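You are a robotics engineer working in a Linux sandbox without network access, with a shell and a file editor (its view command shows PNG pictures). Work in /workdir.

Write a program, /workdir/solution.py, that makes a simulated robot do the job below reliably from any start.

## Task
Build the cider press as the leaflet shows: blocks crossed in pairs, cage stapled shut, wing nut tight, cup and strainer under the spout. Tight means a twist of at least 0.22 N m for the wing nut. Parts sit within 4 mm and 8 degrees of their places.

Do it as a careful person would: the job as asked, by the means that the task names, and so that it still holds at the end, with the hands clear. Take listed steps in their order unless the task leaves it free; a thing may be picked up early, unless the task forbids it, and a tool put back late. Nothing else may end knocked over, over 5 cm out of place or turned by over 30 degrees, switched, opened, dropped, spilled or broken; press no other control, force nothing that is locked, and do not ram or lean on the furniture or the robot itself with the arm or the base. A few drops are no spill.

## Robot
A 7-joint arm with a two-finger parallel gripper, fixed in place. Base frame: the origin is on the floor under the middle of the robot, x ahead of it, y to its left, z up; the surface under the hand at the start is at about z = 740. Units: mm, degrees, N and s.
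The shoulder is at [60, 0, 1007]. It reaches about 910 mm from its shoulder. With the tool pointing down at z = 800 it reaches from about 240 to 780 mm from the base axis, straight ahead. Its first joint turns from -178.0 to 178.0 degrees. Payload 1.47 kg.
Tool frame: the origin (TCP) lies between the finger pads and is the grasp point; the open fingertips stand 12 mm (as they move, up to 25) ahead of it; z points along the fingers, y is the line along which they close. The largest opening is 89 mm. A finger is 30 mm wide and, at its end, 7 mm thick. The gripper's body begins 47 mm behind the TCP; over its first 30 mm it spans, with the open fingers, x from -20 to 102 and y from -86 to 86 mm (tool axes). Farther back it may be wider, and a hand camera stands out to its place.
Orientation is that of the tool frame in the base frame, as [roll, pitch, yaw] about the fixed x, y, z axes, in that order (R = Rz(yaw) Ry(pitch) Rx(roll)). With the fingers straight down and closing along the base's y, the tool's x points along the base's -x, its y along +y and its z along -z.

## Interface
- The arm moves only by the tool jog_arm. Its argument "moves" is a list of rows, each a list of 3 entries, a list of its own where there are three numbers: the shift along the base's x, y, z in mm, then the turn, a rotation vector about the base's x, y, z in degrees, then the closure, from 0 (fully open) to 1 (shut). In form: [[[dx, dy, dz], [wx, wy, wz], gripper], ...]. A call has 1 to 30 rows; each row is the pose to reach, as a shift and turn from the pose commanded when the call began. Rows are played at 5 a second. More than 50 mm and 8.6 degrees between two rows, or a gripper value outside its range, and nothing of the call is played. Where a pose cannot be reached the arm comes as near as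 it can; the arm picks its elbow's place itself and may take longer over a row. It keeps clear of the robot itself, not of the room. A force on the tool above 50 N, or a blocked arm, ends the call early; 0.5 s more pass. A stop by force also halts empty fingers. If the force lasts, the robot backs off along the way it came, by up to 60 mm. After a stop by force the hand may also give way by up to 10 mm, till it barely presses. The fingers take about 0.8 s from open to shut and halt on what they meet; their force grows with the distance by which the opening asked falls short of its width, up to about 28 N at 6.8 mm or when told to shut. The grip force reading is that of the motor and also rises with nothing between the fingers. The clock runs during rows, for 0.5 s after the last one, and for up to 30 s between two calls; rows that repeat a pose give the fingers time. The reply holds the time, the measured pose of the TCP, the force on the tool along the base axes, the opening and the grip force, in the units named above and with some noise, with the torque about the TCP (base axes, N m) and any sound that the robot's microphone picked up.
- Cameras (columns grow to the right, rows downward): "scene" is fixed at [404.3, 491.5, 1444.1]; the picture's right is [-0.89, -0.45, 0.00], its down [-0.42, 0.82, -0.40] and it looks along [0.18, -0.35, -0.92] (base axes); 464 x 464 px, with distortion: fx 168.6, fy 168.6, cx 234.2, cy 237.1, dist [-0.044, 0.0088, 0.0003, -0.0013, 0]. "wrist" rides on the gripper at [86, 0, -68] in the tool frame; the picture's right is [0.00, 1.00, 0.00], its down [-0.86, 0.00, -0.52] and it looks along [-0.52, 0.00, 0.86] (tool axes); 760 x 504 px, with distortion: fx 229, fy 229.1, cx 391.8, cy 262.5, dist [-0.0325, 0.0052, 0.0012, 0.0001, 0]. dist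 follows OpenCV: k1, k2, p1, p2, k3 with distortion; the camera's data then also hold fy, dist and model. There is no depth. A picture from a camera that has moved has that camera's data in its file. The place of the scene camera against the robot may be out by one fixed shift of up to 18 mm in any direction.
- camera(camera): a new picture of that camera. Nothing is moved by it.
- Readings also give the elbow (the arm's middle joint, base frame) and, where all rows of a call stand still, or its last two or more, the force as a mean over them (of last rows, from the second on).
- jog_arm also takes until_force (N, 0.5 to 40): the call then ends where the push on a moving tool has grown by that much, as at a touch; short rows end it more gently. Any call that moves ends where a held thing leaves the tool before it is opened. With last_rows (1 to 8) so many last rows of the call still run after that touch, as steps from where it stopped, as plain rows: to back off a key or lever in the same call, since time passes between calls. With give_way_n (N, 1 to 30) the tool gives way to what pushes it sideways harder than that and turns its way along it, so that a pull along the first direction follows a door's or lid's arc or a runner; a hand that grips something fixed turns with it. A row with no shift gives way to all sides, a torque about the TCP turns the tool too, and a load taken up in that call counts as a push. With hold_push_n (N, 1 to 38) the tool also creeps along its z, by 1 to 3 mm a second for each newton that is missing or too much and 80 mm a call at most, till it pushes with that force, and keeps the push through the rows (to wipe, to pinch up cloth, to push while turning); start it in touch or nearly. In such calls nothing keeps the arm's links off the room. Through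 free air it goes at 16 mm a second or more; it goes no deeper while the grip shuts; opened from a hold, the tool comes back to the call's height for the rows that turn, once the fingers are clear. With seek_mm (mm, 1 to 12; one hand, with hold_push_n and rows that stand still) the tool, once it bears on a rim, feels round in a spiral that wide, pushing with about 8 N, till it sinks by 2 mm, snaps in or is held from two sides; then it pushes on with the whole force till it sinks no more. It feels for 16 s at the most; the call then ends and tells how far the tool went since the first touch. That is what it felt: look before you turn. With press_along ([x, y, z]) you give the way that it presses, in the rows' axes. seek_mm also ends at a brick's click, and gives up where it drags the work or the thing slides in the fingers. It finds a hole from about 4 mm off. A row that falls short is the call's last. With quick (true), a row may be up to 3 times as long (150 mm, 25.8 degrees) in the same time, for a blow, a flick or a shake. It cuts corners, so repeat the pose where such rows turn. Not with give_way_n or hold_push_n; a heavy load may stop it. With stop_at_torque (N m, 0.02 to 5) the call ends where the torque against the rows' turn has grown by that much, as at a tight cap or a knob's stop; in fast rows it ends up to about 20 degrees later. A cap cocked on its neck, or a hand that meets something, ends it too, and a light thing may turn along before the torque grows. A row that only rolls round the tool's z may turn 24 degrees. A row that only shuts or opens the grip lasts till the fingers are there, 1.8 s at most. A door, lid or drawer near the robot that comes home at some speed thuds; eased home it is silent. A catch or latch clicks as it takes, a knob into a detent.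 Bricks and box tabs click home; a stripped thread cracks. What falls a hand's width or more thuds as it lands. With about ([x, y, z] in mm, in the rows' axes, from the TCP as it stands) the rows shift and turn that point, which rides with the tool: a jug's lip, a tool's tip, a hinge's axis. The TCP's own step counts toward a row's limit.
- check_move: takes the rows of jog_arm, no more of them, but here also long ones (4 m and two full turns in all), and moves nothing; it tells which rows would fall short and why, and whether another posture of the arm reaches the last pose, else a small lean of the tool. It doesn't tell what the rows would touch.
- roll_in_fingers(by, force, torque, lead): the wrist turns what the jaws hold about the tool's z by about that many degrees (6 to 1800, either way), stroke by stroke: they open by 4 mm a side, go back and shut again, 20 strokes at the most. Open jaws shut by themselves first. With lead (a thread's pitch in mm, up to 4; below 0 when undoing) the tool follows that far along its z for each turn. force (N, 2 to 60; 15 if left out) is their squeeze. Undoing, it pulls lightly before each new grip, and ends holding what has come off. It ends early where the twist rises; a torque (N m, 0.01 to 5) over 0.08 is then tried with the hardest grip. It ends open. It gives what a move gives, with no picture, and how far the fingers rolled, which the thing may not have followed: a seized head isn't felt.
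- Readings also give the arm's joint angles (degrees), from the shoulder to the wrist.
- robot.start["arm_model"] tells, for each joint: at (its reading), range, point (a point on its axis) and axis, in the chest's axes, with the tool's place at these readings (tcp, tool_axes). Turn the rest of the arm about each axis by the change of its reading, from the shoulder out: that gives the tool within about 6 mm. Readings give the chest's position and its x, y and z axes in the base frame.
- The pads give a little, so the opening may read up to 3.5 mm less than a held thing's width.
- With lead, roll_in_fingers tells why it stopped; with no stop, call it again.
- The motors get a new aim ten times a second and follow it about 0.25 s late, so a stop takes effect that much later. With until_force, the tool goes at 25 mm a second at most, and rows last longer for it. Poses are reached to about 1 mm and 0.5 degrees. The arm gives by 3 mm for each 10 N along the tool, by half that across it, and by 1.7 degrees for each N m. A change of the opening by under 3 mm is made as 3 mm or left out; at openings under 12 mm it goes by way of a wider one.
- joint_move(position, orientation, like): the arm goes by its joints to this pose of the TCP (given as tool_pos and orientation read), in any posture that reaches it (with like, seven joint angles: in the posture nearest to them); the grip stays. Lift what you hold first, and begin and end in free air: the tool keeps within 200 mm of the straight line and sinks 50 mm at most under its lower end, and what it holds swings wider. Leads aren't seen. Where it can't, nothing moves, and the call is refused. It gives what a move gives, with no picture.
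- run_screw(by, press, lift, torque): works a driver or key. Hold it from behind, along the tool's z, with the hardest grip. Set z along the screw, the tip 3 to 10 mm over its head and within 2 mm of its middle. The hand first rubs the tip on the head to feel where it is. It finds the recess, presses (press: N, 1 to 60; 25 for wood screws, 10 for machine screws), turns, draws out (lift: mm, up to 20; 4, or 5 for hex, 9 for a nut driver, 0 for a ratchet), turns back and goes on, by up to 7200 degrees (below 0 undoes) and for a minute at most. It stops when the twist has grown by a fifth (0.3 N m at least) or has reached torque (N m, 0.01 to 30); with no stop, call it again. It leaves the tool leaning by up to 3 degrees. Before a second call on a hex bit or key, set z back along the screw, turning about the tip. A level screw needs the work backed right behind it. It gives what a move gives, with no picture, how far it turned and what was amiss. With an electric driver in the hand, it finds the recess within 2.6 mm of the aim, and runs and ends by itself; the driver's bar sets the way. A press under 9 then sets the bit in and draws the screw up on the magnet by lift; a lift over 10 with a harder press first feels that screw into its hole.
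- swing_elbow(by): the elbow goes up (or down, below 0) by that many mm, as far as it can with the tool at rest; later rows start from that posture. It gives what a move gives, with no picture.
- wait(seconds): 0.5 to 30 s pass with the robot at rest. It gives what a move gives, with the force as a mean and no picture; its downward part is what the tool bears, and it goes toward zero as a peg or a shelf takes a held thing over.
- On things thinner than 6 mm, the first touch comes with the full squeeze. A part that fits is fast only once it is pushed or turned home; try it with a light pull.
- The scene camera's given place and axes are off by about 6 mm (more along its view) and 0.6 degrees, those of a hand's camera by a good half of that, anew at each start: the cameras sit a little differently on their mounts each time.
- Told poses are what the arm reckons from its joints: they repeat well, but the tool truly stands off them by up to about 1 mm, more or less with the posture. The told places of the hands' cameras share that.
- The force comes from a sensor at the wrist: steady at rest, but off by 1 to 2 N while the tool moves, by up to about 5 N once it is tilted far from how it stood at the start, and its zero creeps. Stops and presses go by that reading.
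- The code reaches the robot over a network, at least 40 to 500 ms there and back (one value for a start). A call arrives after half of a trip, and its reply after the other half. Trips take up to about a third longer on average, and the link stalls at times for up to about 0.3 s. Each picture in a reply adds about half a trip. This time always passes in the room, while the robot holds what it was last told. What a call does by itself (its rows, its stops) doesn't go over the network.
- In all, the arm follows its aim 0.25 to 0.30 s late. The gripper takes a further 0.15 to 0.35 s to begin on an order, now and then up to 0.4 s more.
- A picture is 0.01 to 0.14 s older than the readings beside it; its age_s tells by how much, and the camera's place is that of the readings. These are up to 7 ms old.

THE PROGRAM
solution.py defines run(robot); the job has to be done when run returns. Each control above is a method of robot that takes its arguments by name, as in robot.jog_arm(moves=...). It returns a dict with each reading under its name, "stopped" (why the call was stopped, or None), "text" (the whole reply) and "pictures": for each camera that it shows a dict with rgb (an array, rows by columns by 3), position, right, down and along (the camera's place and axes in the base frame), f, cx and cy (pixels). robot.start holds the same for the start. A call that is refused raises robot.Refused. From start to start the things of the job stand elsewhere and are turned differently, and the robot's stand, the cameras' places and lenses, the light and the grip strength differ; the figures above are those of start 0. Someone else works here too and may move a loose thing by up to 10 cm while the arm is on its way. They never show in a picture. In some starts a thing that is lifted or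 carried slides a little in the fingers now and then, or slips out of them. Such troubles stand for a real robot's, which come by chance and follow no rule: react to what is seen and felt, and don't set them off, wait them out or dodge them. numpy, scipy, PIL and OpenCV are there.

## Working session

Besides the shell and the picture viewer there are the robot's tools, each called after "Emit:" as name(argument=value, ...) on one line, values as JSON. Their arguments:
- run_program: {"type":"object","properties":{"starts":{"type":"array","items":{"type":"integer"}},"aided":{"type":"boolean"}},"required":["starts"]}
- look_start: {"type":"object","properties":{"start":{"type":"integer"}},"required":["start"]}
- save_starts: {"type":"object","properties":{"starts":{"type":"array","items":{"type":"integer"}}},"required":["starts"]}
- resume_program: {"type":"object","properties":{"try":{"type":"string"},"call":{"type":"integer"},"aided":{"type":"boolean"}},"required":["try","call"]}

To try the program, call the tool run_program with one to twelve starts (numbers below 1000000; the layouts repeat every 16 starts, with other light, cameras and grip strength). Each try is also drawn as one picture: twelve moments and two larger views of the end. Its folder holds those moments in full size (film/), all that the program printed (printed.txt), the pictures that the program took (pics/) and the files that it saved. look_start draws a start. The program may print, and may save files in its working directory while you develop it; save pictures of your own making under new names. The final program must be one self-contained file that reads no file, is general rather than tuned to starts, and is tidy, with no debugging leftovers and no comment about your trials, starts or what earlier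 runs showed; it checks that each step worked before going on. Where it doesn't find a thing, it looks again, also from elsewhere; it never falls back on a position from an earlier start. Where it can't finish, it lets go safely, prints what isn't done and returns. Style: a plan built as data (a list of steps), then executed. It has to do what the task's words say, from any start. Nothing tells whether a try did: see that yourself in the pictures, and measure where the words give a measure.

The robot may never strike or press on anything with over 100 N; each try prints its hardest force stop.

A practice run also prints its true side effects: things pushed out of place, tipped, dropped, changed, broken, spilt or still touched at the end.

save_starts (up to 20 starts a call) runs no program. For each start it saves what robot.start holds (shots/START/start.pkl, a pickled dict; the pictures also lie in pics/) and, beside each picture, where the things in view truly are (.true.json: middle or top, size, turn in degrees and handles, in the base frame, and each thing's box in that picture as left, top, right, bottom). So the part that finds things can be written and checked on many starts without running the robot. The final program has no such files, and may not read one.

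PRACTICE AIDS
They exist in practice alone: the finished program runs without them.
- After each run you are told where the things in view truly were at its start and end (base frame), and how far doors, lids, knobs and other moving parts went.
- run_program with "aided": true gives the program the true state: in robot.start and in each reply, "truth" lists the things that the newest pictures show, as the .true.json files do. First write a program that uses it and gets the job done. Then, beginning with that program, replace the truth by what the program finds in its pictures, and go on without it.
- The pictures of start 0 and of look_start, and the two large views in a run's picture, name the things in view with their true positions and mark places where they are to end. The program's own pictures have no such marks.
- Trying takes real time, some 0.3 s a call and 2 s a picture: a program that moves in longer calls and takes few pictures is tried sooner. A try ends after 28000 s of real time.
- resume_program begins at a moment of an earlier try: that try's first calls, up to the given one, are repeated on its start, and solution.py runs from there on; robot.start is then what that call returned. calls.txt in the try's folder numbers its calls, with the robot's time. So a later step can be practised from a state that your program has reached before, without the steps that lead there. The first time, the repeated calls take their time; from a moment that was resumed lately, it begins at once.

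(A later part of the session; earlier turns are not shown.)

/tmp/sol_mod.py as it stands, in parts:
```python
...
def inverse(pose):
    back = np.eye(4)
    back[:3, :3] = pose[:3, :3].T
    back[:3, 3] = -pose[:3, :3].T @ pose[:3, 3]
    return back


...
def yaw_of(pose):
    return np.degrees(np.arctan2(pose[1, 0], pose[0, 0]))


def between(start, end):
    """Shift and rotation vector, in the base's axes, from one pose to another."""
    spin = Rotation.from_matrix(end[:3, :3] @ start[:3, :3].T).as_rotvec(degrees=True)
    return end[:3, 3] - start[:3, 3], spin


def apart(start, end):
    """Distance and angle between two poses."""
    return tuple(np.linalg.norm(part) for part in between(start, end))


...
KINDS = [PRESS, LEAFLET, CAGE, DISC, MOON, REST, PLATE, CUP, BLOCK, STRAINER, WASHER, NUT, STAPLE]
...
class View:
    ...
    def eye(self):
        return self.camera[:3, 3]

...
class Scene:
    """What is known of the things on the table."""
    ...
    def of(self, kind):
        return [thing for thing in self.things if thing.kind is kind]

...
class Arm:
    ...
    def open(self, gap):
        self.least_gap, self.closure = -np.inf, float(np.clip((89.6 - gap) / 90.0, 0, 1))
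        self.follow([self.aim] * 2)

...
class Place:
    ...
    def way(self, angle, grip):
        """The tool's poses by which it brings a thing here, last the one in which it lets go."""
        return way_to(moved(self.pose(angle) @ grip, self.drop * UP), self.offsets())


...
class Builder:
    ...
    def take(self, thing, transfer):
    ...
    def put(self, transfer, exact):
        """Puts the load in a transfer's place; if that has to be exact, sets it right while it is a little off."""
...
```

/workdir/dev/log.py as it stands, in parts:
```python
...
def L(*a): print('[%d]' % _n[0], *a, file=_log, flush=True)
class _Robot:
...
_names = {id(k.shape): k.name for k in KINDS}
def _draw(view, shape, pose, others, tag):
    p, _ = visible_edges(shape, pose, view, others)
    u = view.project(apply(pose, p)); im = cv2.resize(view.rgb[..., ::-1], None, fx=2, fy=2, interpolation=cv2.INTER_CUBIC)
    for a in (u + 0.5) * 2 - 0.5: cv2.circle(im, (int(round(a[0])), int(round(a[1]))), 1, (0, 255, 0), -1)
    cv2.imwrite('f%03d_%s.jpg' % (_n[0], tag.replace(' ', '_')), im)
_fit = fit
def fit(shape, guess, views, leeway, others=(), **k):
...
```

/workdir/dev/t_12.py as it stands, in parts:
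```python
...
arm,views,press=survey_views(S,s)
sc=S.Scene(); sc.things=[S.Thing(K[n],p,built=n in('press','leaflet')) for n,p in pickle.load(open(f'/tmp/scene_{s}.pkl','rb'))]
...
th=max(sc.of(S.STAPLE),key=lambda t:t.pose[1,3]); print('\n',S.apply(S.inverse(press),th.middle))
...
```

```bash
cd /workdir; cat src/40_arm.py src/50_plan.py src/55_steps.py
```

```text
# ------------------------------------------------------------------- the arm

class Setback(Exception):
    """A try went wrong in a way that another try may mend."""


class Slip(Setback):
    """What the fingers held has left them."""


def pose_of(reading):
    pose = shift(*reading["tool_pos"])
    pose[:3, :3] = Rotation.from_euler("xyz", reading["orientation"], degrees=True).as_matrix()
    return pose


class Joints:
    """The arm's kinematics, for many postures at a time."""

    def __init__(self, start):
        model = start["arm_model"]
        chest = shift(*start["chest position"])
        chest[:3, :3] = Rotation.from_matrix(np.array(start["chest axes"], float).T).as_matrix()
        self.at, self.limits = np.array(model["at"], float), np.array(model["range"], float)
        self.points, self.axes = apply(chest, model["point"]), unit(np.array(model["axis"]) @ chest[:3, :3].T)
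        self.tool = shift(*model["tcp"])
        self.tool[:3, :3] = Rotation.from_matrix(np.array(model["tool_axes"], float).T).as_matrix()
        self.tool = chest @ self.tool
        self.shoulder = self.points[0]

    def forward(self, angles):
        """The tool's poses, and a point on and the direction of each joint's axis."""
        chain = np.tile(np.eye(4), (len(angles), 1, 1))
        points, axes = np.zeros((2, len(angles), 7, 3))
        for joint, (point, axis) in enumerate(zip(self.points, self.axes)):
            points[:, joint] = chain[:, :3, :3] @ point + chain[:, :3, 3]
            axes[:, joint] = chain[:, :3, :3] @ axis
            link = np.tile(np.eye(4), (len(angles), 1, 1))
            link[:, :3, :3] = Rotation.from_rotvec(np.outer(angles[:, joint] - self.at[joint], axis),
                                                   degrees=True).as_matrix()
            link[:, :3, 3] = point - link[:, :3, :3] @ point
            chain = chain @ link
        return chain @ self.tool, points, axes

    def solve(self, poses, near=None):
        """Postures for these poses, with the elbow up or near given ones, and which of them reach."""
        poses = np.asarray(poses)
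        out = poses[:, :3, 3] - self.shoulder
        heading = np.degrees(np.arctan2(out[:, 1], out[:, 0]))
        angles = np.tile([0.0, 15, 0, 100, 0, 65, 0], (len(poses), 1))
        angles[:, 0] = heading
        angles[:, 6] = wrap(heading - np.degrees(np.arctan2(-poses[:, 0, 1], poses[:, 1, 1])) - 180)
        if near is not None:
            angles = np.array(near, float)
        low, high = self.limits[:, 0] + 4, self.limits[:, 1] - 4
        low[3], low[6], high[6] = 34.0, -400.0, 400.0
        freedom = np.array([1, 1, 0.04, 1, 1, 1, 1])
        for _ in range(30):
            tools, points, axes = self.forward(angles)
            spin = Rotation.from_matrix(poses[:, :3, :3] @ tools[:, :3, :3].transpose(0, 2, 1)).as_rotvec()
            miss = np.c_[poses[:, :3, 3] - tools[:, :3, 3], 300 * spin]
            if np.abs(miss).max() < 0.05:
                break
            rates = np.concatenate([np.cross(axes, tools[:, None, :3, 3] - points), 300 * axes], 2) * freedom[:, None]
            pull = np.linalg.solve(rates.transpose(0, 2, 1) @ rates + 30 * np.eye(6), miss[..., None])
            step = np.degrees((rates @ pull)[..., 0]) * freedom
            angles = np.clip(angles + step * np.minimum(1, 25 / (np.abs(step).max(1, keepdims=True) + 1e-9)), low, high)
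        if near is None:
            angles[:, 6] = wrap(angles[:, 6])
        return angles, (np.abs(miss).max(1) < 0.6) & (np.abs(angles[:, 6]) < self.limits[6, 1] - 10)

    @staticmethod
    def strain(angles):
        """How awkward postures are: stretched, folded, the elbow far back, the wrist far round or nearly straight."""
        def beyond(value, limit, scale):
            return (np.maximum(value - limit, 0) / scale) ** 2
        return (beyond(-angles[:, 3], -50, 10) + beyond(angles[:, 3], 160, 8) + beyond(np.abs(angles[:, 6]), 110, 40)
                + beyond(np.abs(angles[:, 4]), 35, 30) + beyond(np.abs(angles[:, 2]), 3, 10)
                + beyond(-angles[:, 1], 34, 3) * (angles[:, 0] < -12))

    def links(self, angles):
        """Points along forearm and wrist; the links lie within 55 mm of them."""
        _, points, axes = self.forward(angles)
        elbow, wrist, flange = points[:, 3], points[:, 5], points[:, 6]
        behind = wrist - 200 * axes[:, 4]
        spine = [elbow, (elbow + behind) / 2, *(behind + (wrist - behind) * share for share in (0, 0.25, 0.5, 0.75, 1)),
                 flange - 50 * axes[:, 6], flange - 110 * axes[:, 6]]
        return np.stack(spine, 1)


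class Arm:
    """Moves the robot and takes the hand camera's pictures. Its poses are those that agree with the camera's data."""

    def __init__(self, robot):
        self.robot, self.reading, self.joints = robot, robot.start, Joints(robot.start)
        self.closure, self.aim = 0.0, pose_of(robot.start)
        self.mount = self.told_mount = inverse(self.aim) @ told_camera(robot.start["pictures"]["wrist"])
        self.offset = np.zeros(3)       # from the tool's place as it is read to that by the last picture's data
        self.sightings = []             # the tool's axes and that offset, picture by picture
        self.least_gap = -np.inf        # while the fingers hold something they stay wider than this

    @property
    def pose(self):
        return shift(*self.offset) @ pose_of(self.reading)

    @property
    def gap(self):
        return self.reading["finger_gap"]

    @property
    def twist(self):
        """The torque against a clockwise turn of the tool, seen from above."""
        return self.reading["torque"][2]

    def view_of(self, picture):
        tool = told_camera(picture) @ inverse(self.told_mount)
        self.offset = tool[:3, 3] - self.reading["tool_pos"]
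        self.sightings.append((tool[:3, :3], self.offset))
        return View(picture, tool, self.mount, self.gap)

    def look(self):
        return self.view_of(self.robot.camera(camera="wrist")["pictures"]["wrist"])

    def centre_tool(self, views):
        """Counts the part of the offset that turns with the tool as a part of the camera's place on it."""
        rows = np.vstack([np.c_[axes, np.eye(3)] for axes, _ in self.sightings] + [0.5 * np.eye(6)[2]])
        error = np.linalg.lstsq(rows, np.append([offset for _, offset in self.sightings], 0), rcond=None)[0][:3]
        self.mount, self.told_mount = shift(*error) @ self.mount, shift(*error) @ self.told_mount
        self.offset, self.sightings = self.offset - self.pose[:3, :3] @ error, []
        for view in views:
            view.tool, view.mount = view.tool @ shift(*-error), self.mount

    def rebase(self):
        """Reckons the next moves from where the tool is, not from where it was sent."""
        self.aim = self.pose

    def arrived(self, reading, goal):
        """Takes in the reply to a move, and tells whether the tool is at its goal."""
        self.reading = reading
        there = not reading["stopped"] and apart(goal, self.pose)[0] < 8
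        self.aim = goal if there else self.pose
        if self.gap < self.least_gap:
            self.least_gap = -np.inf
            raise Slip("it slipped out of the fingers")
        return there

    def follow(self, poses, **guards):
        """Plays poses as rows. Tells whether all of them were played."""
        for first in range(0, len(poses), 30):
            batch = poses[first:first + 30]
            rows = [[*(part.tolist() for part in between(self.aim, pose)), self.closure] for pose in batch]
            if not self.arrived(self.robot.jog_arm(moves=rows, **guards), batch[-1]):
                return False
        return True

    def line(self, *goals, step=35.0, settle=1, **guards):
        """Goes straight from goal to goal, in rows of that length, and stays at the last for some rows."""
        poses = [pose for leg in zip((self.aim, *goals), goals) for pose in steps_to(*leg, step, 7.0)]
        return self.follow(poses + poses[-1:] * settle, **guards)

    def roll(self, angle, step, rise=0.0, **guards):
        """Turns the upright tool about itself, in rows of that angle. Tells whether all of them were played."""
        count = int(np.ceil(abs(angle) / step))
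        return self.follow([moved(self.aim, rise * share * UP, angle * share * UP)
                            for share in np.arange(1, count + 1) / count], **guards)

    def swing(self, pose, angles=None):
        """Goes to a pose by the joints. Tells whether it got there."""
        angles = self.joints.solve([pose])[0][0] if angles is None else angles
        orientation = Rotation.from_matrix(pose[:3, :3]).as_euler("xyz", degrees=True)
        try:
            reading = self.robot.joint_move(position=(pose[:3, 3] - self.offset).tolist(),
                                            orientation=orientation.tolist(), like=angles.tolist())
        except self.robot.Refused:
            return False
        return self.arrived(reading, pose)

    def open(self, gap):
        self.least_gap, self.closure = -np.inf, float(np.clip((89.6 - gap) / 90.0, 0, 1))
        self.follow([self.aim] * 2)

    def shut(self, width):
        """Shuts the jaws, and tells whether they hold something of that width."""
        self.closure = 1.0
        self.follow([self.aim] * 3)
        holding = width - 5 < self.gap < width + 4
        self.least_gap = max(self.gap - 6, self.gap / 2) if holding else -np.inf
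        return holding


# ------------------------------------------------------------ planning moves

SAFE_HEIGHT = TABLE + SPINDLE_TOP + 65     # what swings across the table keeps above this


@dataclass(eq=False)
class Place:
    """Where a thing is to go.

    supports: the things that fix the place; find: gives its pose from theirs.
    period: the turn about the vertical that leaves the thing as good as before.
    approach: offsets, in the place's axes, by which the thing comes in; drop: how far above it is let go.
    """
    supports: list
    find: object
    period: float
    approach: tuple = ((0, 0, STANDOFF),)
    drop: float = 0.0
    lying: np.ndarray = field(default_factory=shift)
    most_lean: float = 90.0

    def pose(self, angle):
        return self.find() @ turn(z=angle) @ inverse(self.lying)

    def offsets(self):
        return tuple(self.find()[:3, :3] @ offset for offset in self.approach)

    def way(self, angle, grip):
        """The tool's poses by which it brings a thing here, last the one in which it lets go."""
        return way_to(moved(self.pose(angle) @ grip, self.drop * UP), self.offsets())


@dataclass(eq=False)
class Visit:
    """The tool's way down to a thing or a place, its climb from there to a safe height, and the posture up there."""
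    way: list
    angle: float
    cost: float
    climb: list = None
    posture: np.ndarray = None


@dataclass(eq=False)
class Transfer:
    grip: Grip
    take: Visit
    put: Visit
    place: Place

    @property
    def cost(self):
        return self.grip.cost + self.take.cost + self.put.cost


def angles_of(period):
    return np.arange(0.0, 360.0, period or 30.0)


def way_to(contact, offsets):
    return [moved(contact, offset) for offset in offsets] + [contact]


def empty_handed(way):
    """A way without its shifts along the closing line, so that open jaws keep clear of what lies between them."""
    contact, closing = way[-1], way[-1][:3, 1]
    offsets = [pose[:3, 3] - contact[:3, 3] for pose in way[:-1]]
    return way_to(contact, [offset - closing * (offset @ closing) for offset in offsets])


def ways_to_grip(pose, grip, way_out):
    """The tool comes by the way out of a tight place; else straight down or, if it leans far, along its fingers."""
    contact = spun(pose @ grip.pose, grip.skew, apply(pose, grip.point))
    ways = [way_to(contact, way_out or [STANDOFF * UP])]
    if contact[2, 2] > -0.85 and not way_out:
        ways.append(way_to(contact, [-1.5 * STANDOFF * contact[:3, 2]]))
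    return ways


def penalty(room, least, ample):
    return np.inf if room < least else 4 * (max(ample - room, 0) / (ample - least)) ** 2


class Planner:
    """Chooses grips and ways that the arm can follow without touching anything."""

    def __init__(self, joints, scene, fixed_camera):
        self.joints, self.scene, self.fixed_camera = joints, scene, np.array(fixed_camera, float)
        self.pedestal = Shape().drum(80, -300, 90), shift(*joints.shoulder)

    def hand_cost(self, pose, gap, bodies):
        pads, rest = (apply(pose, points) for points in hand_skin(gap))
        if pads[:, 2].min() < TABLE + 1:
            return np.inf
        return max(penalty(min(clearance(rest, bodies, 12), rest[:, 2].min() - TABLE), 3, 12),
                   penalty(clearance(pads, bodies, 4), 1, 4))

    def arm_cost(self, postures, bodies):
        links = self.joints.links(postures).reshape(-1, 3)
        return (self.joints.strain(postures).max() + penalty(clearance(links, bodies, 90), 60, 90)
                + penalty(np.linalg.norm(links - self.fixed_camera, axis=1).min(), 115, 170))

    def allows(self, way, thing, grip, posture):
        """Whether the arm can follow a way with a thing in its hand, and let go of it there."""
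        bodies = self.scene.bodies(thing)
        postures, reached = self.joints.solve(way, [posture] * len(way))
        costs = [self.hand_cost(pose, grip.release, bodies) for pose in way]
        return reached.all() and self.arm_cost(postures, bodies) + sum(costs) < np.inf

    def climbs(self, near, hang):
        """Ways from a pose up to a safe height: straight up for a part of it, then drawn in toward the shoulder."""
        out = (near[:3, 3] - WRIST * near[:3, 2] - self.joints.shoulder) * (1, 1, 0)
        reach, rise = np.linalg.norm(out), max(SAFE_HEIGHT + hang - near[2, 3], 0) * UP
        for radius in sorted({np.clip(reach, *span) for span in ((240, 540), (310, 450), (310, 360))}, reverse=True):
            for share in (0.25, 0.0, 0.6) if radius != reach else (0.0,):
                yield [near, moved(near, share * rise), moved(near, rise + unit(out) * (radius - reach))]

    def complete(self, visit, posture, thing, grip, gap):
        """Gives a visit its start on high and its whole cost; the cost is infinite where it can't be made."""
        bodies = self.scene.bodies(thing) + [self.pedestal]
        load = apply(inverse(grip.pose), thing.kind.shape.corners)
        contact, near, low = visit.way[-1], visit.way[0], 0.0
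        visit.cost = np.inf
        for pose in [near, *steps_to(near, visit.way[1], 20, 90), *visit.way[2:]][::-1]:
            low = max(low, self.hand_cost(pose, gap, bodies))
            if low == np.inf:
                return visit
        for climb in self.climbs(near, max(25.0, contact[2, 3] - apply(contact, load)[:, 2].min())):
            poses = [pose for leg in zip(climb, climb[1:]) for pose in steps_to(*leg, 45, 90)]
            postures, reached = self.joints.solve([contact, near, *poses], [posture] * (len(poses) + 2))
            total, high = low + self.arm_cost(postures, bodies) if reached.all() else np.inf, 0.0
            for pose in poses[:-1]:
                if total + high < visit.cost:
                    high = max(high, self.hand_cost(pose, gap, bodies) - low,
                               penalty(clearance(apply(pose, load), bodies, 15), 3, 15))
            if total + high < visit.cost:
                visit.cost, visit.climb, visit.posture = total + high, climb[1:], postures[-1]
            if visit.cost < low + self.joints.strain(posture[None])[0] + 1:
                break
        return visit

    def offers(self, grips, angles, ways_of):
        """For each grip the visits whose last pose the arm reaches, with their postures, the easiest first."""
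        ways = [(grip, angle, way) for grip in grips for angle in angles for way in ways_of(grip, angle)]
        postures, reached = self.joints.solve([way[-1] for _, _, way in ways])
        strains, offers = self.joints.strain(postures), {grip: [] for grip in grips}
        for index in np.argsort(strains, kind="stable"):
            grip, angle, way = ways[index]
            if reached[index]:
                offers[grip].append((Visit(way, angle, strains[index]), postures[index]))
        return offers

    def best_visit(self, offers, thing, grip, gap):
        best = Visit([], 0.0, np.inf)
        for visit, posture in offers:
            if visit.cost + 0.3 < best.cost:
                best = min(best, self.complete(visit, posture, thing, grip, gap), key=lambda visit: visit.cost)
        return best

    def takes(self, thing, pose, grips, way_out=()):
        """A function that gives a grip's best visit to a thing, and the least that each grip's may cost."""
        offers = self.offers(grips, angles_of(thing.kind.period),
                             lambda grip, angle: ways_to_grip(pose @ turn(z=angle), grip, way_out))
        return (lru_cache(None)(lambda grip: self.best_visit(offers[grip], thing, grip, grip.opening)),
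                {grip: found[0][0].cost if found else np.inf for grip, found in offers.items()})

    def puts(self, thing, place, grips):
        """The same for visits to a place."""
        offers = self.offers(grips, angles_of(place.period), lambda grip, angle: [place.way(angle, grip.pose)])
        for grip, found in offers.items():
            if found and -found[0][0].way[-1][2, 2] < np.cos(np.radians(place.most_lean)):
                found.clear()
        return (lru_cache(None)(lambda grip: self.best_visit(offers[grip], thing, grip, grip.release)),
                {grip: found[0][0].cost if found else np.inf for grip, found in offers.items()})

    @staticmethod
    def cheapest(takes, puts, place, limit=np.inf):
        """The cheapest transfer by one grip, or None if there is none under the limit."""
        (take, take_least), (put, put_least), best = takes, puts, None
        least = {grip: grip.cost + take_least[grip] + put_least[grip] for grip in take_least if grip in put_least}
        for grip in sorted(least, key=least.get):
            if least[grip] >= limit:
                break
            if grip.cost + take_least[grip] + put(grip).cost < limit:
                transfer = Transfer(grip, take(grip), put(grip), place)
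                if transfer.cost < limit:
                    best, limit = transfer, transfer.cost
        return best

    def free_spots(self, thing):
        """The roomiest spots within easy reach, amid the things on the table."""
        bodies, shape = self.scene.bodies(thing), thing.kind.shape
        spots = np.vstack([arc(radius, count=73) for radius in (380, 450, 520, 590)]) + self.joints.shoulder[:2]
        spots = at_height(spots[(spots @ self.scene.outline[:, :2].T + self.scene.outline[:, 2] < -40).all(1)], TABLE)
        room = np.array([clearance(spot + np.outer((5, 50, 100), UP), bodies, 160) for spot in spots])
        merit = room - np.linalg.norm(spots - thing.pose[:3, 3], axis=1) / 10
        chosen = []
        for index in np.argsort(-merit):
            if room[index] > np.linalg.norm(shape.half[:2]) + 15 and all(
                    np.linalg.norm(spots[index] - spot) > 90 for spot in chosen):
                chosen.append(spots[index])
        return chosen[:4]

    def transfer(self, thing, places):
        """The next transfer that brings a thing toward one of these places: straight there, or to a better spot."""
        kind = thing.kind
        takes = self.takes(thing, thing.pose, kind.grips, thing.way_out)
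        puts = {place: self.puts(thing, place, [grip for grip in kind.grips if not grip.skew]) for place in places}

        def onward(takes, limit):
            found = (self.cheapest(takes, puts[place], place, limit) for place in places)
            return min(filter(None, found), key=lambda transfer: transfer.cost, default=None)

        best = onward(takes, np.inf)
        limit = best.cost - 7 if best else np.inf
        first_grips = first_few(kind.grips, lambda grip: grip.cost + takes[1][grip], lambda grip: takes[0](grip).cost, limit)
        from_above = [grip for grip in kind.grips if not grip.skew and grip.pose[2, 2] < -0.5]
        last_grips = [grip for put, least in puts.values() for grip in
                      first_few(from_above, lambda grip: grip.cost + least[grip], lambda grip: put(grip).cost, limit)]
        for spot in self.free_spots(thing) if first_grips and last_grips else []:
            for angle in np.arange(0, kind.period or 1, 30):
                pose = shift(*spot) @ turn(z=angle) @ shift(*-kind.shape.middle[:2])
                second = onward(self.takes(thing, pose, last_grips), limit)
                place = Place([], lambda pose=pose: pose, kind.period)
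                first = second and self.cheapest(takes, self.puts(thing, place, first_grips), place, limit - second.cost)
                if first:
                    best, limit = first, first.cost + second.cost
        return best

    def set_down(self, thing, grip):
        """A transfer of what is in the hand to a free spot: level if that can be, else as it hangs from an upright tool."""
        hanging = tool_down(0) @ inverse(grip.pose)
        hanging[:3, 3] = 0, 0, -(thing.kind.shape.corners @ hanging[2, :3]).min()
        for lying in (shift(*-thing.kind.shape.middle[:2]), hanging):
            for spot in self.free_spots(thing):
                place = Place([], lambda spot=spot: shift(*spot), 0, lying=inverse(lying))
                visit = self.puts(thing, place, [grip])[0](grip)
                if visit.cost < np.inf:
                    return Transfer(grip, visit, visit, place)
        return None


def first_few(grips, least, cost, limit, count=5):
    """The first few grips, by their least cost, whose whole cost is under a limit."""
    grips = [grip for grip in sorted(grips, key=least) if least(grip) < limit]
    return list(islice((grip for grip in grips if grip.cost + cost(grip) < min(limit, least(grip) + 6)), count))


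# ------------------------------------------------------------------ the plan

@dataclass(eq=False)
class Step:
    """One part and its place in the press's frame. Offsets of the approach are in the part's own axes."""
    name: str
    kind: Kind
    pose: np.ndarray
    period: float
    approach: tuple = ()
    action: str = "install"


def over_spindle(height):
    return ((0, 0, SPINDLE_TOP + 14 - height),)


PLAN = [
    Step("look round", PRESS, shift(), 360, action="prepare"),
    Step("drain disc", DISC, shift(z=FLOOR), 0, over_spindle(FLOOR)),
    *(Step(f"half-moon board {number}", MOON, turn(z=angle) @ shift(0.5, 0, FLOOR + 10), 360, ((4, 0, 35), (4, 0, 3)))
      for number, angle in ((1, 180), (2, 0))),
    *(Step(f"block {2 * layer + number}", BLOCK, turn(z=90 * layer) @ shift(0, y, FLOOR + 36 + 20 * layer), 180, ((0, 0, 28),))
      for layer in range(3) for number, y in ((1, 28), (2, -28))),
    *(Step(f"cage half {number}", CAGE, turn(z=angle) @ shift(z=FLOOR), 360, ((5, 0, 110), (5, 0, 3), (0, 0, 3)))
      for number, angle in ((1, 180), (2, 0))),
    *(Step(f"staple {number}", STAPLE, shift(0, y, FLOOR + LUG_TOP), 180, ((0, 0, LEG + 12),))
      for number, y in ((1, LUG_Y), (2, -LUG_Y))),
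    Step("pressure plate", PLATE, shift(z=FLOOR + 96), 0, over_spindle(FLOOR + 96)),
    Step("washer", WASHER, shift(z=FLOOR + 114), 0, over_spindle(FLOOR + 114)),
    Step("wing nut", NUT, shift(z=NUT_START), 0, over_spindle(NUT_START)),
    Step("wing nut tight", NUT, shift(z=NUT_SEAT), 0, action="tighten"),
    Step("cup", CUP, shift(CUP_X, 0, BOARD), 360, ((32, 0, 40), (32, 0, 12), (2, 0, 12), (2, 0, 2))),
    Step("strainer", STRAINER, shift(CUP_X, 0, BOARD + 47), 0, ((32, 0, 30), (32, 0, 12), (0, 0, 12))),
]
```

```bash
cd /workdir; cat src/60_build.py; cat dev/t_plan.py dev/util.py dev/par.sh dev/build.sh dev/sub.py
```

```text
# ------------------------------------------------------------- doing the job

SEEN = 0.4          # the least support at which a close view bears a thing out
TIGHT = 0.4         # N m
MOST_TRIES = 9      # transfers and setbacks in one step
NUDGES = ((0, 0, 0), (0, 0, 0), (1.6, 0, 0), (-1.6, 0, 0), (0, 1.6, 0), (0, -1.6, 0))


def error_of(thing, goal):
    """How far, and by what angle, a thing is off its goal; a round thing may be turned any way."""
    by = thing.middle - apply(goal, thing.kind.shape.middle)
    spin = between(goal, thing.pose)[1]
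    if thing.kind is NUT:       # it may meet the thread a little higher or lower
        by[2] /= 2
    return np.linalg.norm(by), np.linalg.norm(spin if thing.kind.period else spin[:2])


class Builder:
    def __init__(self, robot):
        self.arm, self.scene = Arm(robot), Scene()
        self.planner = Planner(self.arm.joints, self.scene, robot.start["pictures"]["scene"]["position"])
        self.first_view = self.arm.view_of(robot.start["pictures"]["wrist"])
        self.trail = []                     # the poses by which the tool came down from a safe height
        self.press = self.just_put = None
        self.load = self.grip = None        # the thing in the hand, and how it is held now

    # getting about

    def over(self, heading, radius, lean):
        """A pose at a safe height, by its heading and distance from the shoulder, with the camera outward."""
        return (shift(*self.arm.joints.shoulder[:2]) @ turn(z=heading) @ shift(radius, 0, SAFE_HEIGHT + 35)
                @ tool_down(0, lean))

    def heading_of(self, point):
        x, y = (point - self.arm.joints.shoulder)[:2]
        return np.degrees(np.arctan2(y, x)), np.hypot(x, y)

    def travel(self, pose, posture=None):
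        """Swings from one pose at a safe height to another, if need be by way of poses in easier reach."""
        if self.arm.swing(pose, posture):
            return
        for end in (self.arm.pose, pose):
            self.arm.swing(moved(self.over(self.heading_of(end[:3, 3])[0], 400, 0), 70 * UP))
            if self.arm.swing(pose, posture):
                return
        heading, radius = self.heading_of(pose[:3, 3] - WRIST * pose[:3, 2])
        halt = moved(pose, apply(turn(z=heading), (400 - radius, 0, 20)))
        if not (self.arm.swing(halt) and self.arm.line(pose)):
            raise Setback("the arm finds no way there")

    def descend(self, poses):
        self.trail = [self.arm.aim, *poses]
        if not self.arm.line(*poses, settle=2):
            raise Setback("the arm was held up on its way down")

    def withdraw(self):
        """Goes back up the way that the tool came."""
        if self.trail:
            top, *lower = self.trail
            above = [pose for pose in lower[::-1] if pose[2, 3] > self.arm.pose[2, 3] + 1]
            if not self.arm.line(*above, top, settle=0):
                self.arm.line(moved(self.arm.pose, 30 * UP), top, step=15, settle=0)
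            self.trail = []

    # looking

    def look_from(self, poses):
        views = []
        for pose in poses:
            with suppress(Setback):
                self.travel(pose)
                views.append(self.arm.look())
        return views

    def round_press(self, angles):
        """Poses from which the camera faces the tray, by the tool's heading and lean."""
        tray, heading = apply(self.press.pose, FLOOR * UP), self.heading_of(self.press.pose[:3, 3])[0]
        return [shift(*tray) @ tool_down(heading + yaw, lean) @ shift(10, 0, -250) for yaw, lean in angles]

    def find_press(self):
        """Finds the press, and with its help where the camera truly sits on the hand."""
        self.scene.things.clear()
        views = [self.first_view]
        for heading in (0, 45, -45, 90, -90, None):
            self.scene.search(views[-1:], shift(400, 0, TABLE), (400, 650), [PRESS])
            if self.scene.things or heading is None:
                break
            views += self.look_from([self.over(heading, 400, -12)])
        if not self.scene.things:
            raise Setback("the press is nowhere to be seen")
        self.press = press = self.scene.things[0]
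        views = self.look_from(self.round_press(((0, -22), (100, 20), (100, -22), (0, 15), (-100, -22), (-100, 20))))
        if len(views) < 3:
            raise Setback("the arm finds no way round the press")
        self.arm.centre_tool(views)
        pose, mount, support = calibrate(PRESS.shape, level(moved(press.pose, (TABLE - press.pose[2, 3]) * UP)), views)
        if support < 0.5:
            raise Setback("the press isn't seen clearly")
        press.pose, press.built, self.arm.mount = pose, True, mount

    def survey(self, aside=0):
        """Looks over the whole table for the things whose places aren't known."""
        ahead = yaw_of(self.press.pose) + 90 + aside
        views = self.look_from([self.over(ahead + side, 500, -28) for side in (-60, -30, 0, 30, 60)]
                               + [self.over(ahead + side, 340, -8) for side in (55, 0, -55)])
        self.scene.search(views, level(moved(self.press.pose, (TABLE - self.press.pose[2, 3]) * UP)), (900, 470))

    def prepare(self, step):
        self.find_press()
        for aside in (0, -15, 15):
            if any(len(self.scene.of(kind)) < kind.count for kind in KINDS):
                self.survey(aside)
        for leaflet in self.scene.of(LEAFLET):
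            leaflet.built = True
        self.scene.draw_outline()
        return True

    def find_again(self, thing):
        """Makes sure where a thing and its neighbours are now; looks from elsewhere if it has gone."""
        for aside, nearer in ((0, 70), (18, 0), (-18, 140)):
            heading, radius = self.heading_of(thing.middle)
            pose = self.over(heading + aside, np.clip(radius - nearer, 340, 540), np.interp(radius, (200, 850), (-4, -26)))
            for view in self.look_from([pose]):
                self.scene.update(view, thing.middle)
                if thing.sure and self.scene.best_views(thing.kind, thing.pose, [view], thing):
                    return
        if not thing.sure:
            self.survey(7 * (thing.setbacks % 3 - 1))
        if not thing.sure:
            raise Setback(f"the {thing.kind.name} isn't to be found")

    def refit(self, thing, view, leeway):
        """Fits a thing, which may have been shifted and turned, to a close view. Tells whether the view bears it out."""
        span, period = np.arange(-21, 22, 3), thing.kind.period
        moves = moves_about(thing.middle, product(span, span, [0]), np.outer(range(-48, 49, 6) if period else [0], UP))
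        pose, support = locate(thing.kind.shape, thing.pose, view, leeway, moves, self.scene.bodies(thing))
        if support > SEEN:
            thing.pose = pose
        return support > SEEN

    def refit_supports(self, place, view):
        """Brings up to date the things that fix a place."""
        for support in place.supports:
            if support.built:
                leeway = (1, 1, 0.5, 0.05, 0.05, 0.2) if support is self.press else (3, 3, 0.7, 0.3, 0.3, 3)
                pose, share = fit(support.kind.shape, support.pose, [view], np.array(leeway), self.scene.bodies(support))
                support.pose = pose if share > 0.45 else support.pose
            else:
                before = support.pose
                support.sure = self.refit(support, view, (3, 3, 0.7, 0.3, 0.3, 3))
                if not support.sure or error_of(support, before)[0] > 15:
                    raise Setback(f"the {support.kind.name} has been moved")

    def refit_load(self, view):
        """Finds how the thing sits in the hand now."""
        thing, guess = self.load, inverse(self.grip.pose)
        moves = moves_about(apply(guess, self.grip.point), product(range(-27, 28, 3), [0], range(-6, 16, 3)),
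                            np.outer(range(-40, 41, 5), (0, 1, 0)))
        held, support = locate(thing.kind.shape, guess, view, (3, 0.7, 3, 1.5, 4, 1.5), moves,
                               self.scene.bodies(thing), in_hand=True)
        if support > 0.25:
            self.grip = replace(self.grip, pose=inverse(held))
        thing.pose = view.tool @ inverse(self.grip.pose)

    # carrying

    def grasp(self, thing, grip, way):
        """Goes in along a way, takes hold of a thing and brings it back out."""
        self.arm.rebase()
        inward = empty_handed(way)
        self.arm.line(*inward, step=5, until_force=8)
        if apart(self.arm.pose, way[-1])[0] > 3:
            self.arm.line(inward[0], step=12, settle=0)
            raise Setback("the fingers met something")
        if not self.arm.shut(grip.width):
            self.arm.open(grip.opening if not thing.way_out else grip.release)
            self.arm.line(*inward[-2::-1], step=12, settle=0)
            raise Setback(f"the grip on the {thing.kind.name} failed")
        self.load, self.grip = thing, grip
        self.arm.line(*way[-2::-1], step=12, settle=0)

    def take(self, thing, transfer):
        grip, visit, expected = transfer.grip, transfer.take, thing.pose
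        self.arm.open(grip.opening)
        self.travel(visit.climb[-1], visit.posture)
        self.descend([visit.climb[0], visit.way[0]])
        tilt = 3 if thing.way_out else 0.5
        thing.sure = self.refit(thing, self.arm.look(), (4, 4, 6 if thing.kind is WASHER else 1, tilt, tilt, 4))
        distance, angle = error_of(thing, expected)
        if not thing.sure or distance > 7 or angle > 10:
            raise Setback(f"the {thing.kind.name} isn't where it was seen")
        correction = thing.pose @ inverse(expected)
        self.grasp(thing, grip, [moved(pose, *between(visit.way[-1], correction @ visit.way[-1])) for pose in visit.way])
        self.withdraw()

    def way_in(self, transfer):
        """The way to a transfer's place for the thing as it now sits in the hand."""
        way = transfer.place.way(transfer.put.angle, self.grip.pose)
        distance, angle = apart(transfer.grip.pose, self.grip.pose)
        if (distance > 4 or angle > 5) and not self.planner.allows(way, self.load, self.grip, transfer.put.posture):
            raise Setback(f"the {self.load.kind.name} has slid too far in the fingers")
        return way

    def lower(self, transfer):
        """Lowers the load into its place. Where it meets something on the way, lifts it and looks again."""
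        for nudge in NUDGES:
            view = self.arm.look()
            self.refit_load(view)
            self.refit_supports(transfer.place, view)
            way = [moved(pose, nudge) for pose in self.way_in(transfer)]
            self.arm.rebase()
            self.arm.line(way[0], step=5)
            self.arm.line(*way[1:], step=5, until_force=8)
            if apart(self.arm.pose, way[-1])[0] < (6 if self.load.kind is NUT else 2.8):
                return way
            self.arm.line(*(pose for pose in way[::-1] if pose[2, 3] > self.arm.pose[2, 3] - 1), step=10, settle=2)
        raise Setback(f"the {self.load.kind.name} doesn't go into its place")

    def let_go(self, place, way):
        """Opens the jaws, backs out and looks where the thing has come to rest."""
        thing, grip = self.load, self.grip
        thing.pose = moved(self.arm.pose @ inverse(grip.pose), -place.drop * UP)
        thing.way_out = tuple(offset + place.drop * UP for offset in place.offsets()) if place.supports else ()
        self.just_put, self.load, self.grip = thing, None, None
        self.arm.open(grip.release)
        self.arm.line(*empty_handed(way[:-1] + [self.arm.aim])[-2::-1], step=15, settle=2)
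        view = self.arm.look()
        thing.sure = self.refit(thing, view, (3, 3, 3, 4, 4, 4))
        if not thing.sure:
            raise Setback(f"the {thing.kind.name} isn't where it was put")
        self.refit_supports(place, view)

    def put(self, transfer, exact):
        """Puts the load in a transfer's place; if that has to be exact, sets it right while it is a little off."""
        thing, visit, place = self.load, transfer.put, transfer.place
        self.travel(visit.climb[-1], visit.posture)
        self.refit_load(self.arm.look())
        near = self.way_in(transfer)[0]
        self.descend([moved(visit.climb[0], *between(visit.way[0], near)), near])
        for most_distance, most_angle in ((2.2, 5), (2.8, 6), (3.4, 7)):
            self.let_go(place, self.lower(transfer))
            distance, angle = error_of(thing, place.pose(visit.angle))
            if not exact or (distance < most_distance and angle < most_angle):
                return self.withdraw()
            if distance > 12 or angle > 15:
                break
            self.grasp(thing, transfer.grip, way_to(thing.pose @ transfer.grip.pose, place.offsets()))
        raise Setback(f"the {thing.kind.name} is off its place")

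    def recover(self):
        """Gets back to a safe height with an empty hand."""
        try:
            self.withdraw()
            transfer = self.load and self.planner.set_down(self.load, self.grip)
            if transfer:
                self.put(transfer, exact=False)
        except Slip:
            self.note_fall()
        except Setback as setback:
            print(setback)
        self.withdraw()

    def let_down(self):
        """The last resort with a load that has nowhere to go: lowers it till it touches, and lets go."""
        top = self.arm.pose
        with suppress(Slip):
            self.arm.line(moved(top, (TABLE - top[2, 3]) * UP), step=5, until_force=6)
        self.arm.open(self.grip.release)
        self.arm.line(top)

    def note_fall(self):
        """The load is to be looked for on the table under the hand."""
        thing, self.load, self.grip = self.load, None, None
        thing.pose, thing.sure, thing.way_out = shift(*self.arm.pose[:2, 3], TABLE), False, ()

    # the steps

    def place_of(self, step):
        if step.kind is STAPLE:
            halves = [half for half in self.scene.of(CAGE) if half.built]

            def between_lugs():
                nominal = self.press.pose @ step.pose
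                lugs = np.vstack([apply(half.pose, LUGS) for half in halves])
                a, b = lugs[np.argsort(np.linalg.norm(lugs - nominal[:3, 3], axis=1))[:2]]
                x, y, _ = (b - a) @ nominal[:3, :3]
                return shift(*(a + b) / 2) @ turn(z=yaw_of(nominal) + np.degrees(np.arctan(y / x)))
            return Place(halves, between_lugs, step.period, step.approach, lying=LYING)
        if step.kind is STRAINER:
            cup = self.scene.of(CUP)[0]
            return Place([cup], lambda: shift(*cup.pose[:3, 3] + 47 * UP) @ turn(z=yaw_of(self.press.pose)), 0, step.approach)
        return Place([self.press], lambda: self.press.pose @ step.pose, step.period, step.approach,
                     most_lean=15 if step.kind is NUT else 90)

    def holes_of_rest(self):
        """The places in which a staple stands upright, to be taken anew from above."""
        rest = self.choose(REST)
        self.find_again(rest)
        return [Place([rest], lambda x=x: level(rest.pose) @ shift(x, 0, REST_TOP) @ turn(z=90), 180,
                      ((0, 0, LEG - 2),), 14, LYING, 58) for x in (24, -24)]

    def choose(self, kind):
        """The loose thing of a kind to go for: one that has been set down near its place, else the handiest."""
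        for aside in (15, None):
            loose = [thing for thing in self.scene.of(kind) if not thing.built]
            if loose:
                return min(loose, key=lambda thing: (not thing.way_out, thing.setbacks // 3,
                                                     abs(self.heading_of(thing.middle)[1] - 480)))
            if aside:
                self.survey(aside)
        raise Setback(f"no {kind.name} is to be found")

    def install(self, step):
        """Makes one transfer toward a part's place. Tells whether the part is now there."""
        thing, goal = self.choose(step.kind), self.place_of(step)
        try:
            lying = step.kind is STAPLE and thing.pose[2, 2] > 0.7
            places = self.holes_of_rest() if lying else [goal]
            if thing is not self.just_put:
                self.find_again(thing)
            self.just_put = None
            transfer = self.planner.transfer(thing, places)
            if not transfer:
                raise Setback(f"there is no safe grip on the {thing.kind.name}")
            self.take(thing, transfer)
            self.put(transfer, exact=transfer.place is goal)
        except Setback:
            thing.setbacks += 1
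            raise
        thing.built = transfer.place is goal
        return thing.built

    def hub_grip(self, nut, heading):
        """The upright tool's pose on the nut's hub, across its wings, from which a clockwise stroke can start."""
        yaw = heading - 45 + (yaw_of(nut.pose) - heading + 45) % 180
        return shift(*self.press.pose[:2, 3], nut.pose[2, 3]) @ turn(z=yaw) @ NUT.grips[0].pose

    def tighten(self, step):
        """Turns the nut down by half turns, and then by small steps until the twist is enough."""
        nut, heading = self.scene.of(NUT)[0], self.heading_of(self.press.pose[:3, 3])[0]
        seat, idle = apply(self.press.pose, step.pose[:3, 3])[2], []
        self.arm.open(76)
        start = self.hub_grip(nut, heading)
        self.travel(moved(start, (SAFE_HEIGHT + 25 - start[2, 3]) * UP))
        self.descend([moved(start, 30 * UP)])
        for _ in range(20):
            if not self.refit(nut, self.arm.look(), (1, 1, 3, 2, 2, 4)):
                raise Setback("the wing nut isn't seen on the spindle")
            start, left = self.hub_grip(nut, heading), nut.pose[2, 3] - seat
            self.arm.rebase()
            self.arm.roll(wrap(yaw_of(start) - heading) - wrap(yaw_of(self.arm.aim) - heading), 22)
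            self.arm.line(start, step=5, until_force=10)
            idle.append(self.arm.twist)
            if not self.arm.shut(NUT.grips[0].width):
                self.arm.open(76)
                raise Setback("the grip on the wing nut failed")
            self.arm.least_gap = -np.inf
            stroke = wrap(yaw_of(start) - heading) + 95
            free = self.arm.roll(-stroke, 22 if left > 3 else 10, -PITCH * stroke / 360, stop_at_torque=0.15)
            tight = not free and self.wring(np.mean(idle))
            nut.pose = level(self.arm.pose @ inverse(NUT.grips[0].pose))
            self.arm.open(76)
            if tight:
                self.refit(nut, self.arm.look(), (1, 1, 3, 2, 2, 4))
                self.withdraw()
                print(f"the wing nut is tight, {nut.pose[2, 3] - seat:.1f} mm from the height that the leaflet gives it")
                return True
        raise Setback("the wing nut doesn't come tight")

    def wring(self, idle):
        """Turns on by small steps, through the hub's slip in the jaws, and tells whether the twist has come to be enough."""
        for _ in range(18):
            self.arm.roll(-3.5, 2)
            if self.arm.twist - idle > TIGHT:
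                return True
        return False

    def do(self, step):
        """Carries a step out, and mends what goes wrong on the way. Tells whether it is done."""
        for _ in range(MOST_TRIES):
            try:
                if not self.load and getattr(self, step.action)(step):
                    return True
            except Setback as setback:
                print(f"{step.name}: {setback}")
                if isinstance(setback, Slip):
                    self.note_fall()
            self.recover()
        return False


def run(robot):
    builder = Builder(robot)
    for number, step in enumerate(PLAN):
        if not builder.do(step):
            if builder.load:
                builder.let_down()
            print("not done:", ", ".join(step.name for step in PLAN[number:]))
            return
    print("the cider press is built")
import sys; sys.path.insert(0,'/workdir/dev')
from util import *
from scipy.spatial import ConvexHull
S=load_src(); np.set_printoptions(precision=0,suppress=True,linewidth=160)
K={k.name:k for k in S.KINDS}
def lean(p): return np.degrees(np.arcsin(p[2,0]))*-1
for s in map(int,sys.argv[1:]):
    arm,views,press=survey_views(S,s)
    sc=S.Scene(); sc.things=[S.Thing(K[n],p,built=n in('press','leaflet')) for n,p in pickle.load(open(f'/tmp/scene_{s}.pkl','rb'))]
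    for t in sc.things: t.pose[2,3]=740+t.kind.rests[0][2,3]
    press[2,3]=740
    sc.outline=ConvexHull(np.vstack([S.apply(t.pose,t.kind.shape.corners)[:,:2] for t in sc.things])).equations
    pl=S.Planner(arm.joints,sc,arm.robot.start['pictures']['scene']['position']); out=[]; T=time.time()
    def go(th,places,name):
        for _ in range(3):
            tr=pl.transfer(th,places)
            if not tr:
                out.append(name+':NONE')
                if os.environ.get('DBG'):
                    take,least=pl.takes(th,th.pose,th.kind.grips); put,pleast=pl.puts(th,places[0],th.kind.grips)
                    print(s,name,th.pose[:3,3],S.yaw_of(th.pose),'spots',pl.free_spots(th))
                    print(' '.join('[%d/%d %.0f %.0f|%.0f %.0f]'%(S.yaw_of(g.pose),lean(g.pose),least[g],take(g).cost,pleast[g],put(g).cost) for g in th.kind.grips[:16]))
                return False
            out.append('%s%s:%.0f(%.0f%s)'%(name,'' if tr.place in places else '*',tr.cost,lean(tr.take.way[-1]),',%d'%tr.grip.skew if tr.grip.skew else ''))
            th.pose=tr.place.pose(tr.put.angle); th.way_out=tuple(o+tr.place.drop*S.UP for o in tr.place.offsets()) if tr.place.supports else ()
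            if tr.place in places: return True
    for st in S.PLAN:
        if st.action!="install": continue
        loose=sorted([t for t in sc.of(st.kind) if not t.built],key=lambda t:abs(np.hypot(t.middle[0]-60,t.middle[1])-480))
        if not loose: out.append(st.name+' missing'); continue
        th=loose[0]; nm=st.name.replace('half-moon board ','moon').replace('cage half ','cage').replace(' ','')[:7]
        if st.kind is S.STAPLE:
            r=sc.of(S.REST)[0]
            go(th,[S.Place([r],lambda x=x:r.pose@S.shift(x,0,S.REST_TOP)@S.turn(z=90),180,((0,0,23),),14,S.LYING,58) for x in(24,-24)],'rest')
        pc=S.Place([],lambda:press@st.pose,st.period,st.approach,lying=S.LYING if st.kind is S.STAPLE else np.eye(4),most_lean=15 if st.kind is S.NUT else 90)
        if not go(th,[pc],nm): th.pose=pc.pose(0)
        th.built=True
    print(s,'%.0fs'%(time.time()-T),' '.join(out),flush=True)
import sys, pickle, json, glob, time, os
import numpy as np, cv2
def load_src(upto=None):
    g = {}
    src = ''.join(open(f).read() for f in sorted(glob.glob('/workdir/src/[0-9]*.py')))
    open('/tmp/sol_mod.py', 'w').write(src)
    sys.path.insert(0, '/tmp')
    import importlib
    return importlib.import_module('sol_mod')
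def sheet(ims, cols, out='/workdir/view/a.png'):
    h = max(i.shape[0] for i in ims); w = max(i.shape[1] for i in ims)
    ims = [cv2.copyMakeBorder(np.ascontiguousarray(i), 0, h-i.shape[0], 0, w-i.shape[1], 0) for i in ims]
    while len(ims) % cols: ims.append(np.zeros_like(ims[0]))
    cv2.imwrite(out, np.vstack([np.hstack(ims[i:i+cols]) for i in range(0, len(ims), cols)]))
class FakeRobot:
    def __init__(s, start): s.start = start
def truth(s):
    out = {}
    for f in glob.glob('/workdir/shots/%d/pics/000_*.true.json' % s):
        for t in json.load(open(f))['things']: out[(t['name'], tuple(t['centre']))] = t
    return list(out.values())
def draw(S, view, things, scale=1, col=(0,255,0), others=()):
    im=cv2.resize(view.rgb[...,::-1],None,fx=scale,fy=scale,interpolation=cv2.INTER_CUBIC)
    for shape,pose in things:
        p,_=S.visible_edges(shape,pose,view,others)
        for u in (view.project(S.apply(pose,p))+0.5)*scale-0.5: cv2.circle(im,tuple(int(round(a)) for a in u),0 if scale<3 else 1,col,-1)
    return im
def survey_views(S, s):
    d=pickle.load(open(f'/workdir/runs/008_start{s}/survey.pkl','rb'))
    arm=S.Arm(FakeRobot(d['start'])); views=[arm.view_of(p) for p in d['pics']]
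    f=f'/tmp/cal_{s}.pkl'
    if not os.path.exists(f):
        K=S.KINDS['press']
        ch=S.Chart(S.shift(450,0,740),(300,450),views[:1],[])
        pose=next(ch.matches(K.shape,360,np.eye(4)))[0]
        pose,m,sup=S.calibrate(K.shape,pose,views[6:]); pickle.dump((pose,m),open(f,'wb'))
    pose,m=pickle.load(open(f,'rb'))
    for v in views: v.mount=m
    arm.mount=m
    return arm,views,pose
#!/bin/bash
export OMP_NUM_THREADS=1 OPENBLAS_NUM_THREADS=1
(python3 $1 0 1 2 3 4 5 > /tmp/o1.txt 2>&1 & sleep 1; python3 $1 7 9 10 12 13 14 > /tmp/o2.txt 2>&1; wait); cat /tmp/o1.txt /tmp/o2.txt
#!/bin/bash
# usage: dev/build.sh [extra files appended]
cd /workdir; cat src/[0-9]*.py "$@" > solution.py; python3 -m py_compile solution.py && wc -l solution.py
def sub(f,a,b,n=1):
    f='/workdir/'+f; s=open(f).read(); assert s.count(a)>=1,(f,a); open(f,'w').write(s.replace(a,b) if n==0 else s.replace(a,b,n))
```

```bash
cd /workdir; python3 - <<'E'
s=open('dev/log.py').read()
i=s.index("_fit = fit")
s=s[:i]+'''_locate = locate
def locate(shape, guess, view, leeway, moves, others, in_hand=False):
    pose, sup = _locate(shape, guess, view, leeway, moves, others, in_hand)
    d, r = between(guess, pose); nm = _names.get(id(shape))
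    L('   locate', 'HELD' if in_hand else '', nm, d, r, 'sup %.2f' % sup)
    _draw(view, shape, view.tool @ pose if in_hand else pose, others, ('held_' if in_hand else '') + str(nm))
    if sup < 0.6 or np.linalg.norm(d) > 4: _keep(view, 'loc', name=nm, guess=guess, pose=pose, in_hand=in_hand)
    return pose, sup
def _keep(view, tag, **k):
    v = dict(rgb=view.rgb, tool=view.tool, mount=view.mount, gap=view.gap, focus=view.focus, centre=view.centre, warp=view.warp)
    pickle.dump(dict(view=v, state=_state(_B[0]), **k), open('k%03d_%s.pkl' % (_n[0], tag), 'wb'))
def _wrap(cls, name, before=None, after=None):
    f = getattr(cls, name)
    def g(self, *a, **k):
        if before: before(self, *a, **k)
        try: out = f(self, *a, **k)
        except Setback as e:
            if not getattr(e, 'told', 0): L('SETBACK in', name, ':', e); e.told = 1
            raise
        if after: after(self, out, *a, **k)
        return out
    setattr(cls, name, g)
def _lean(p): return round(-np.degrees(np.arcsin(p[2, 0])))
def _state(b):
    return dict(things=[(t.kind.name, t.pose, t.sure, t.built) for t in b.scene.things], mount=b.arm.mount, told=b.arm.told_mount, outline=b.scene.outline, offset=b.arm.offset)
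def _before_do(b, step):
    _B[0] = b
    L('STEP', step.name, 't=%.0f real=%.0f' % (b.arm.reading['t'], time.time() - _T0)); pickle.dump(_state(b), open('state%03d.pkl' % _n[0], 'wb'))
def _after_put(b, out, tr, exact):
    d, r = between(tr.place.pose(tr.put.angle), b.just_put.pose); L('  placed off', d, r)
_update = Scene.update
def _upd(sc, view, centre):
    old = [(t, t.pose, t.sure) for t in sc.things]; n = len(sc.things)
    _update(sc, view, centre)
    ch = [(t.kind.name, p[:2, 3], t.pose[:2, 3], s, t.sure) for t, p, s in old if s != t.sure or apart(p, t.pose)[0] > 4] + [('new', t.kind.name, t.pose[:2, 3]) for t in sc.things[n:]]
    if ch: L('   update', *ch); _keep(view, 'upd', centre=centre)
Scene.update = _upd
_wrap(Builder, 'do', _before_do)
_wrap(Builder, 'take', lambda b, th, tr: L(' take', th.kind.name, th.pose[:3, 3], round(yaw_of(th.pose)), 'lean', _lean(tr.take.way[-1]), '->', _lean(tr.put.way[-1]), 'skew', tr.grip.skew, 'cost %.1f' % tr.cost, '' if tr.place.supports else 'RELAY'),
      lambda b, o, th, tr: L('  gap', b.arm.gap, 'of', tr.grip.width))
_wrap(Builder, 'put', None, _after_put)
_wrap(Builder, 'lower', None, lambda b, way, tr: L('  lowered, short by', *between(b.arm.pose, way[-1]), 'offset', b.arm.offset))
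for _m in ('install', 'tighten', 'let_go', 'grasp', 'travel', 'find_again', 'recover'): _wrap(Builder, _m)
_wrap(Builder, 'survey', lambda b, *a: L(' survey', *a))
_wrap(Builder, 'wring', None, lambda b, o, idle: L('  wring', o, 'idle %.2f twist %.2f' % (idle, b.arm.twist)))
_wrap(Builder, 'prepare', None, lambda b, o, st: L('press', b.press.pose[:3, 3], '%.2f' % yaw_of(b.press.pose), 'mount', *between(np.eye(4), inverse(b.arm.told_mount) @ b.arm.mount), 'offset', b.arm.offset, 'missing', [k.name for k in KINDS if len(b.scene.of(k)) < k.count]))
_run = run
def run(robot):
    try: _run(_Robot(robot))
    except Exception: L(traceback.format_exc()); print('crashed')
    if _B[0]: pickle.dump(_state(_B[0]), open('state_end.pkl', 'wb'))
    L('END real=%.0f' % (time.time() - _T0))
'''
open('dev/log.py','w').write(s)
E
dev/build.sh dev/log.py; ls /tmp/scene_*.pkl /tmp/cal_*.pkl | wc -l; python3 dev/t_12.py 2>&1 | tail -30
```

```text
1816 solution.py
24
press [472. 318.] -45; leaflet [916. 202.] 46; cage half [551. 503.] -58; cage half [614. 233.] -24; drain disc [320. 446.] -45; half-moon board [303. 772.] -14; half-moon board [159. 385.] 45; staple rest [846. 113.] 45; pressure plate [ 885. -166.] -45; cup [732.  85.] 120; block [ -4. 571.] 100; block [ 44. 683.] 87; block [258. 627.] 89; block [506. 593.] 37; block [139. 810.] 91; block [191. 586.] 130; strainer [579.  28.] -45; washer [ 659. -141.] -45; wing nut [459.  66.] 61; staple [685. -37.] -97; staple [628. 370.] -122; 
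 [ 85. 150.   6.]
90 20 0 35 [27. 71.  0. 37. 17. 82. 55.] [0. 4.] 2.1 inf
-90 -20 0 35 [  27.   71.    0.   37.   17.   82. -125.] [0. 4.] 2.2 inf
180 0 0 42.6 [ 32.  57.  -0.  64.   0.  59. -26.] [0. 0.] inf inf
180 -12 0 42.6 [ 31.  48.   0.  83.   9.  38. -33.] [0. 2.] inf inf
[array([238., 489., 740.]), array([138., 443., 740.]), array([163., 581., 740.]), array([ 60., 520., 740.])]
```

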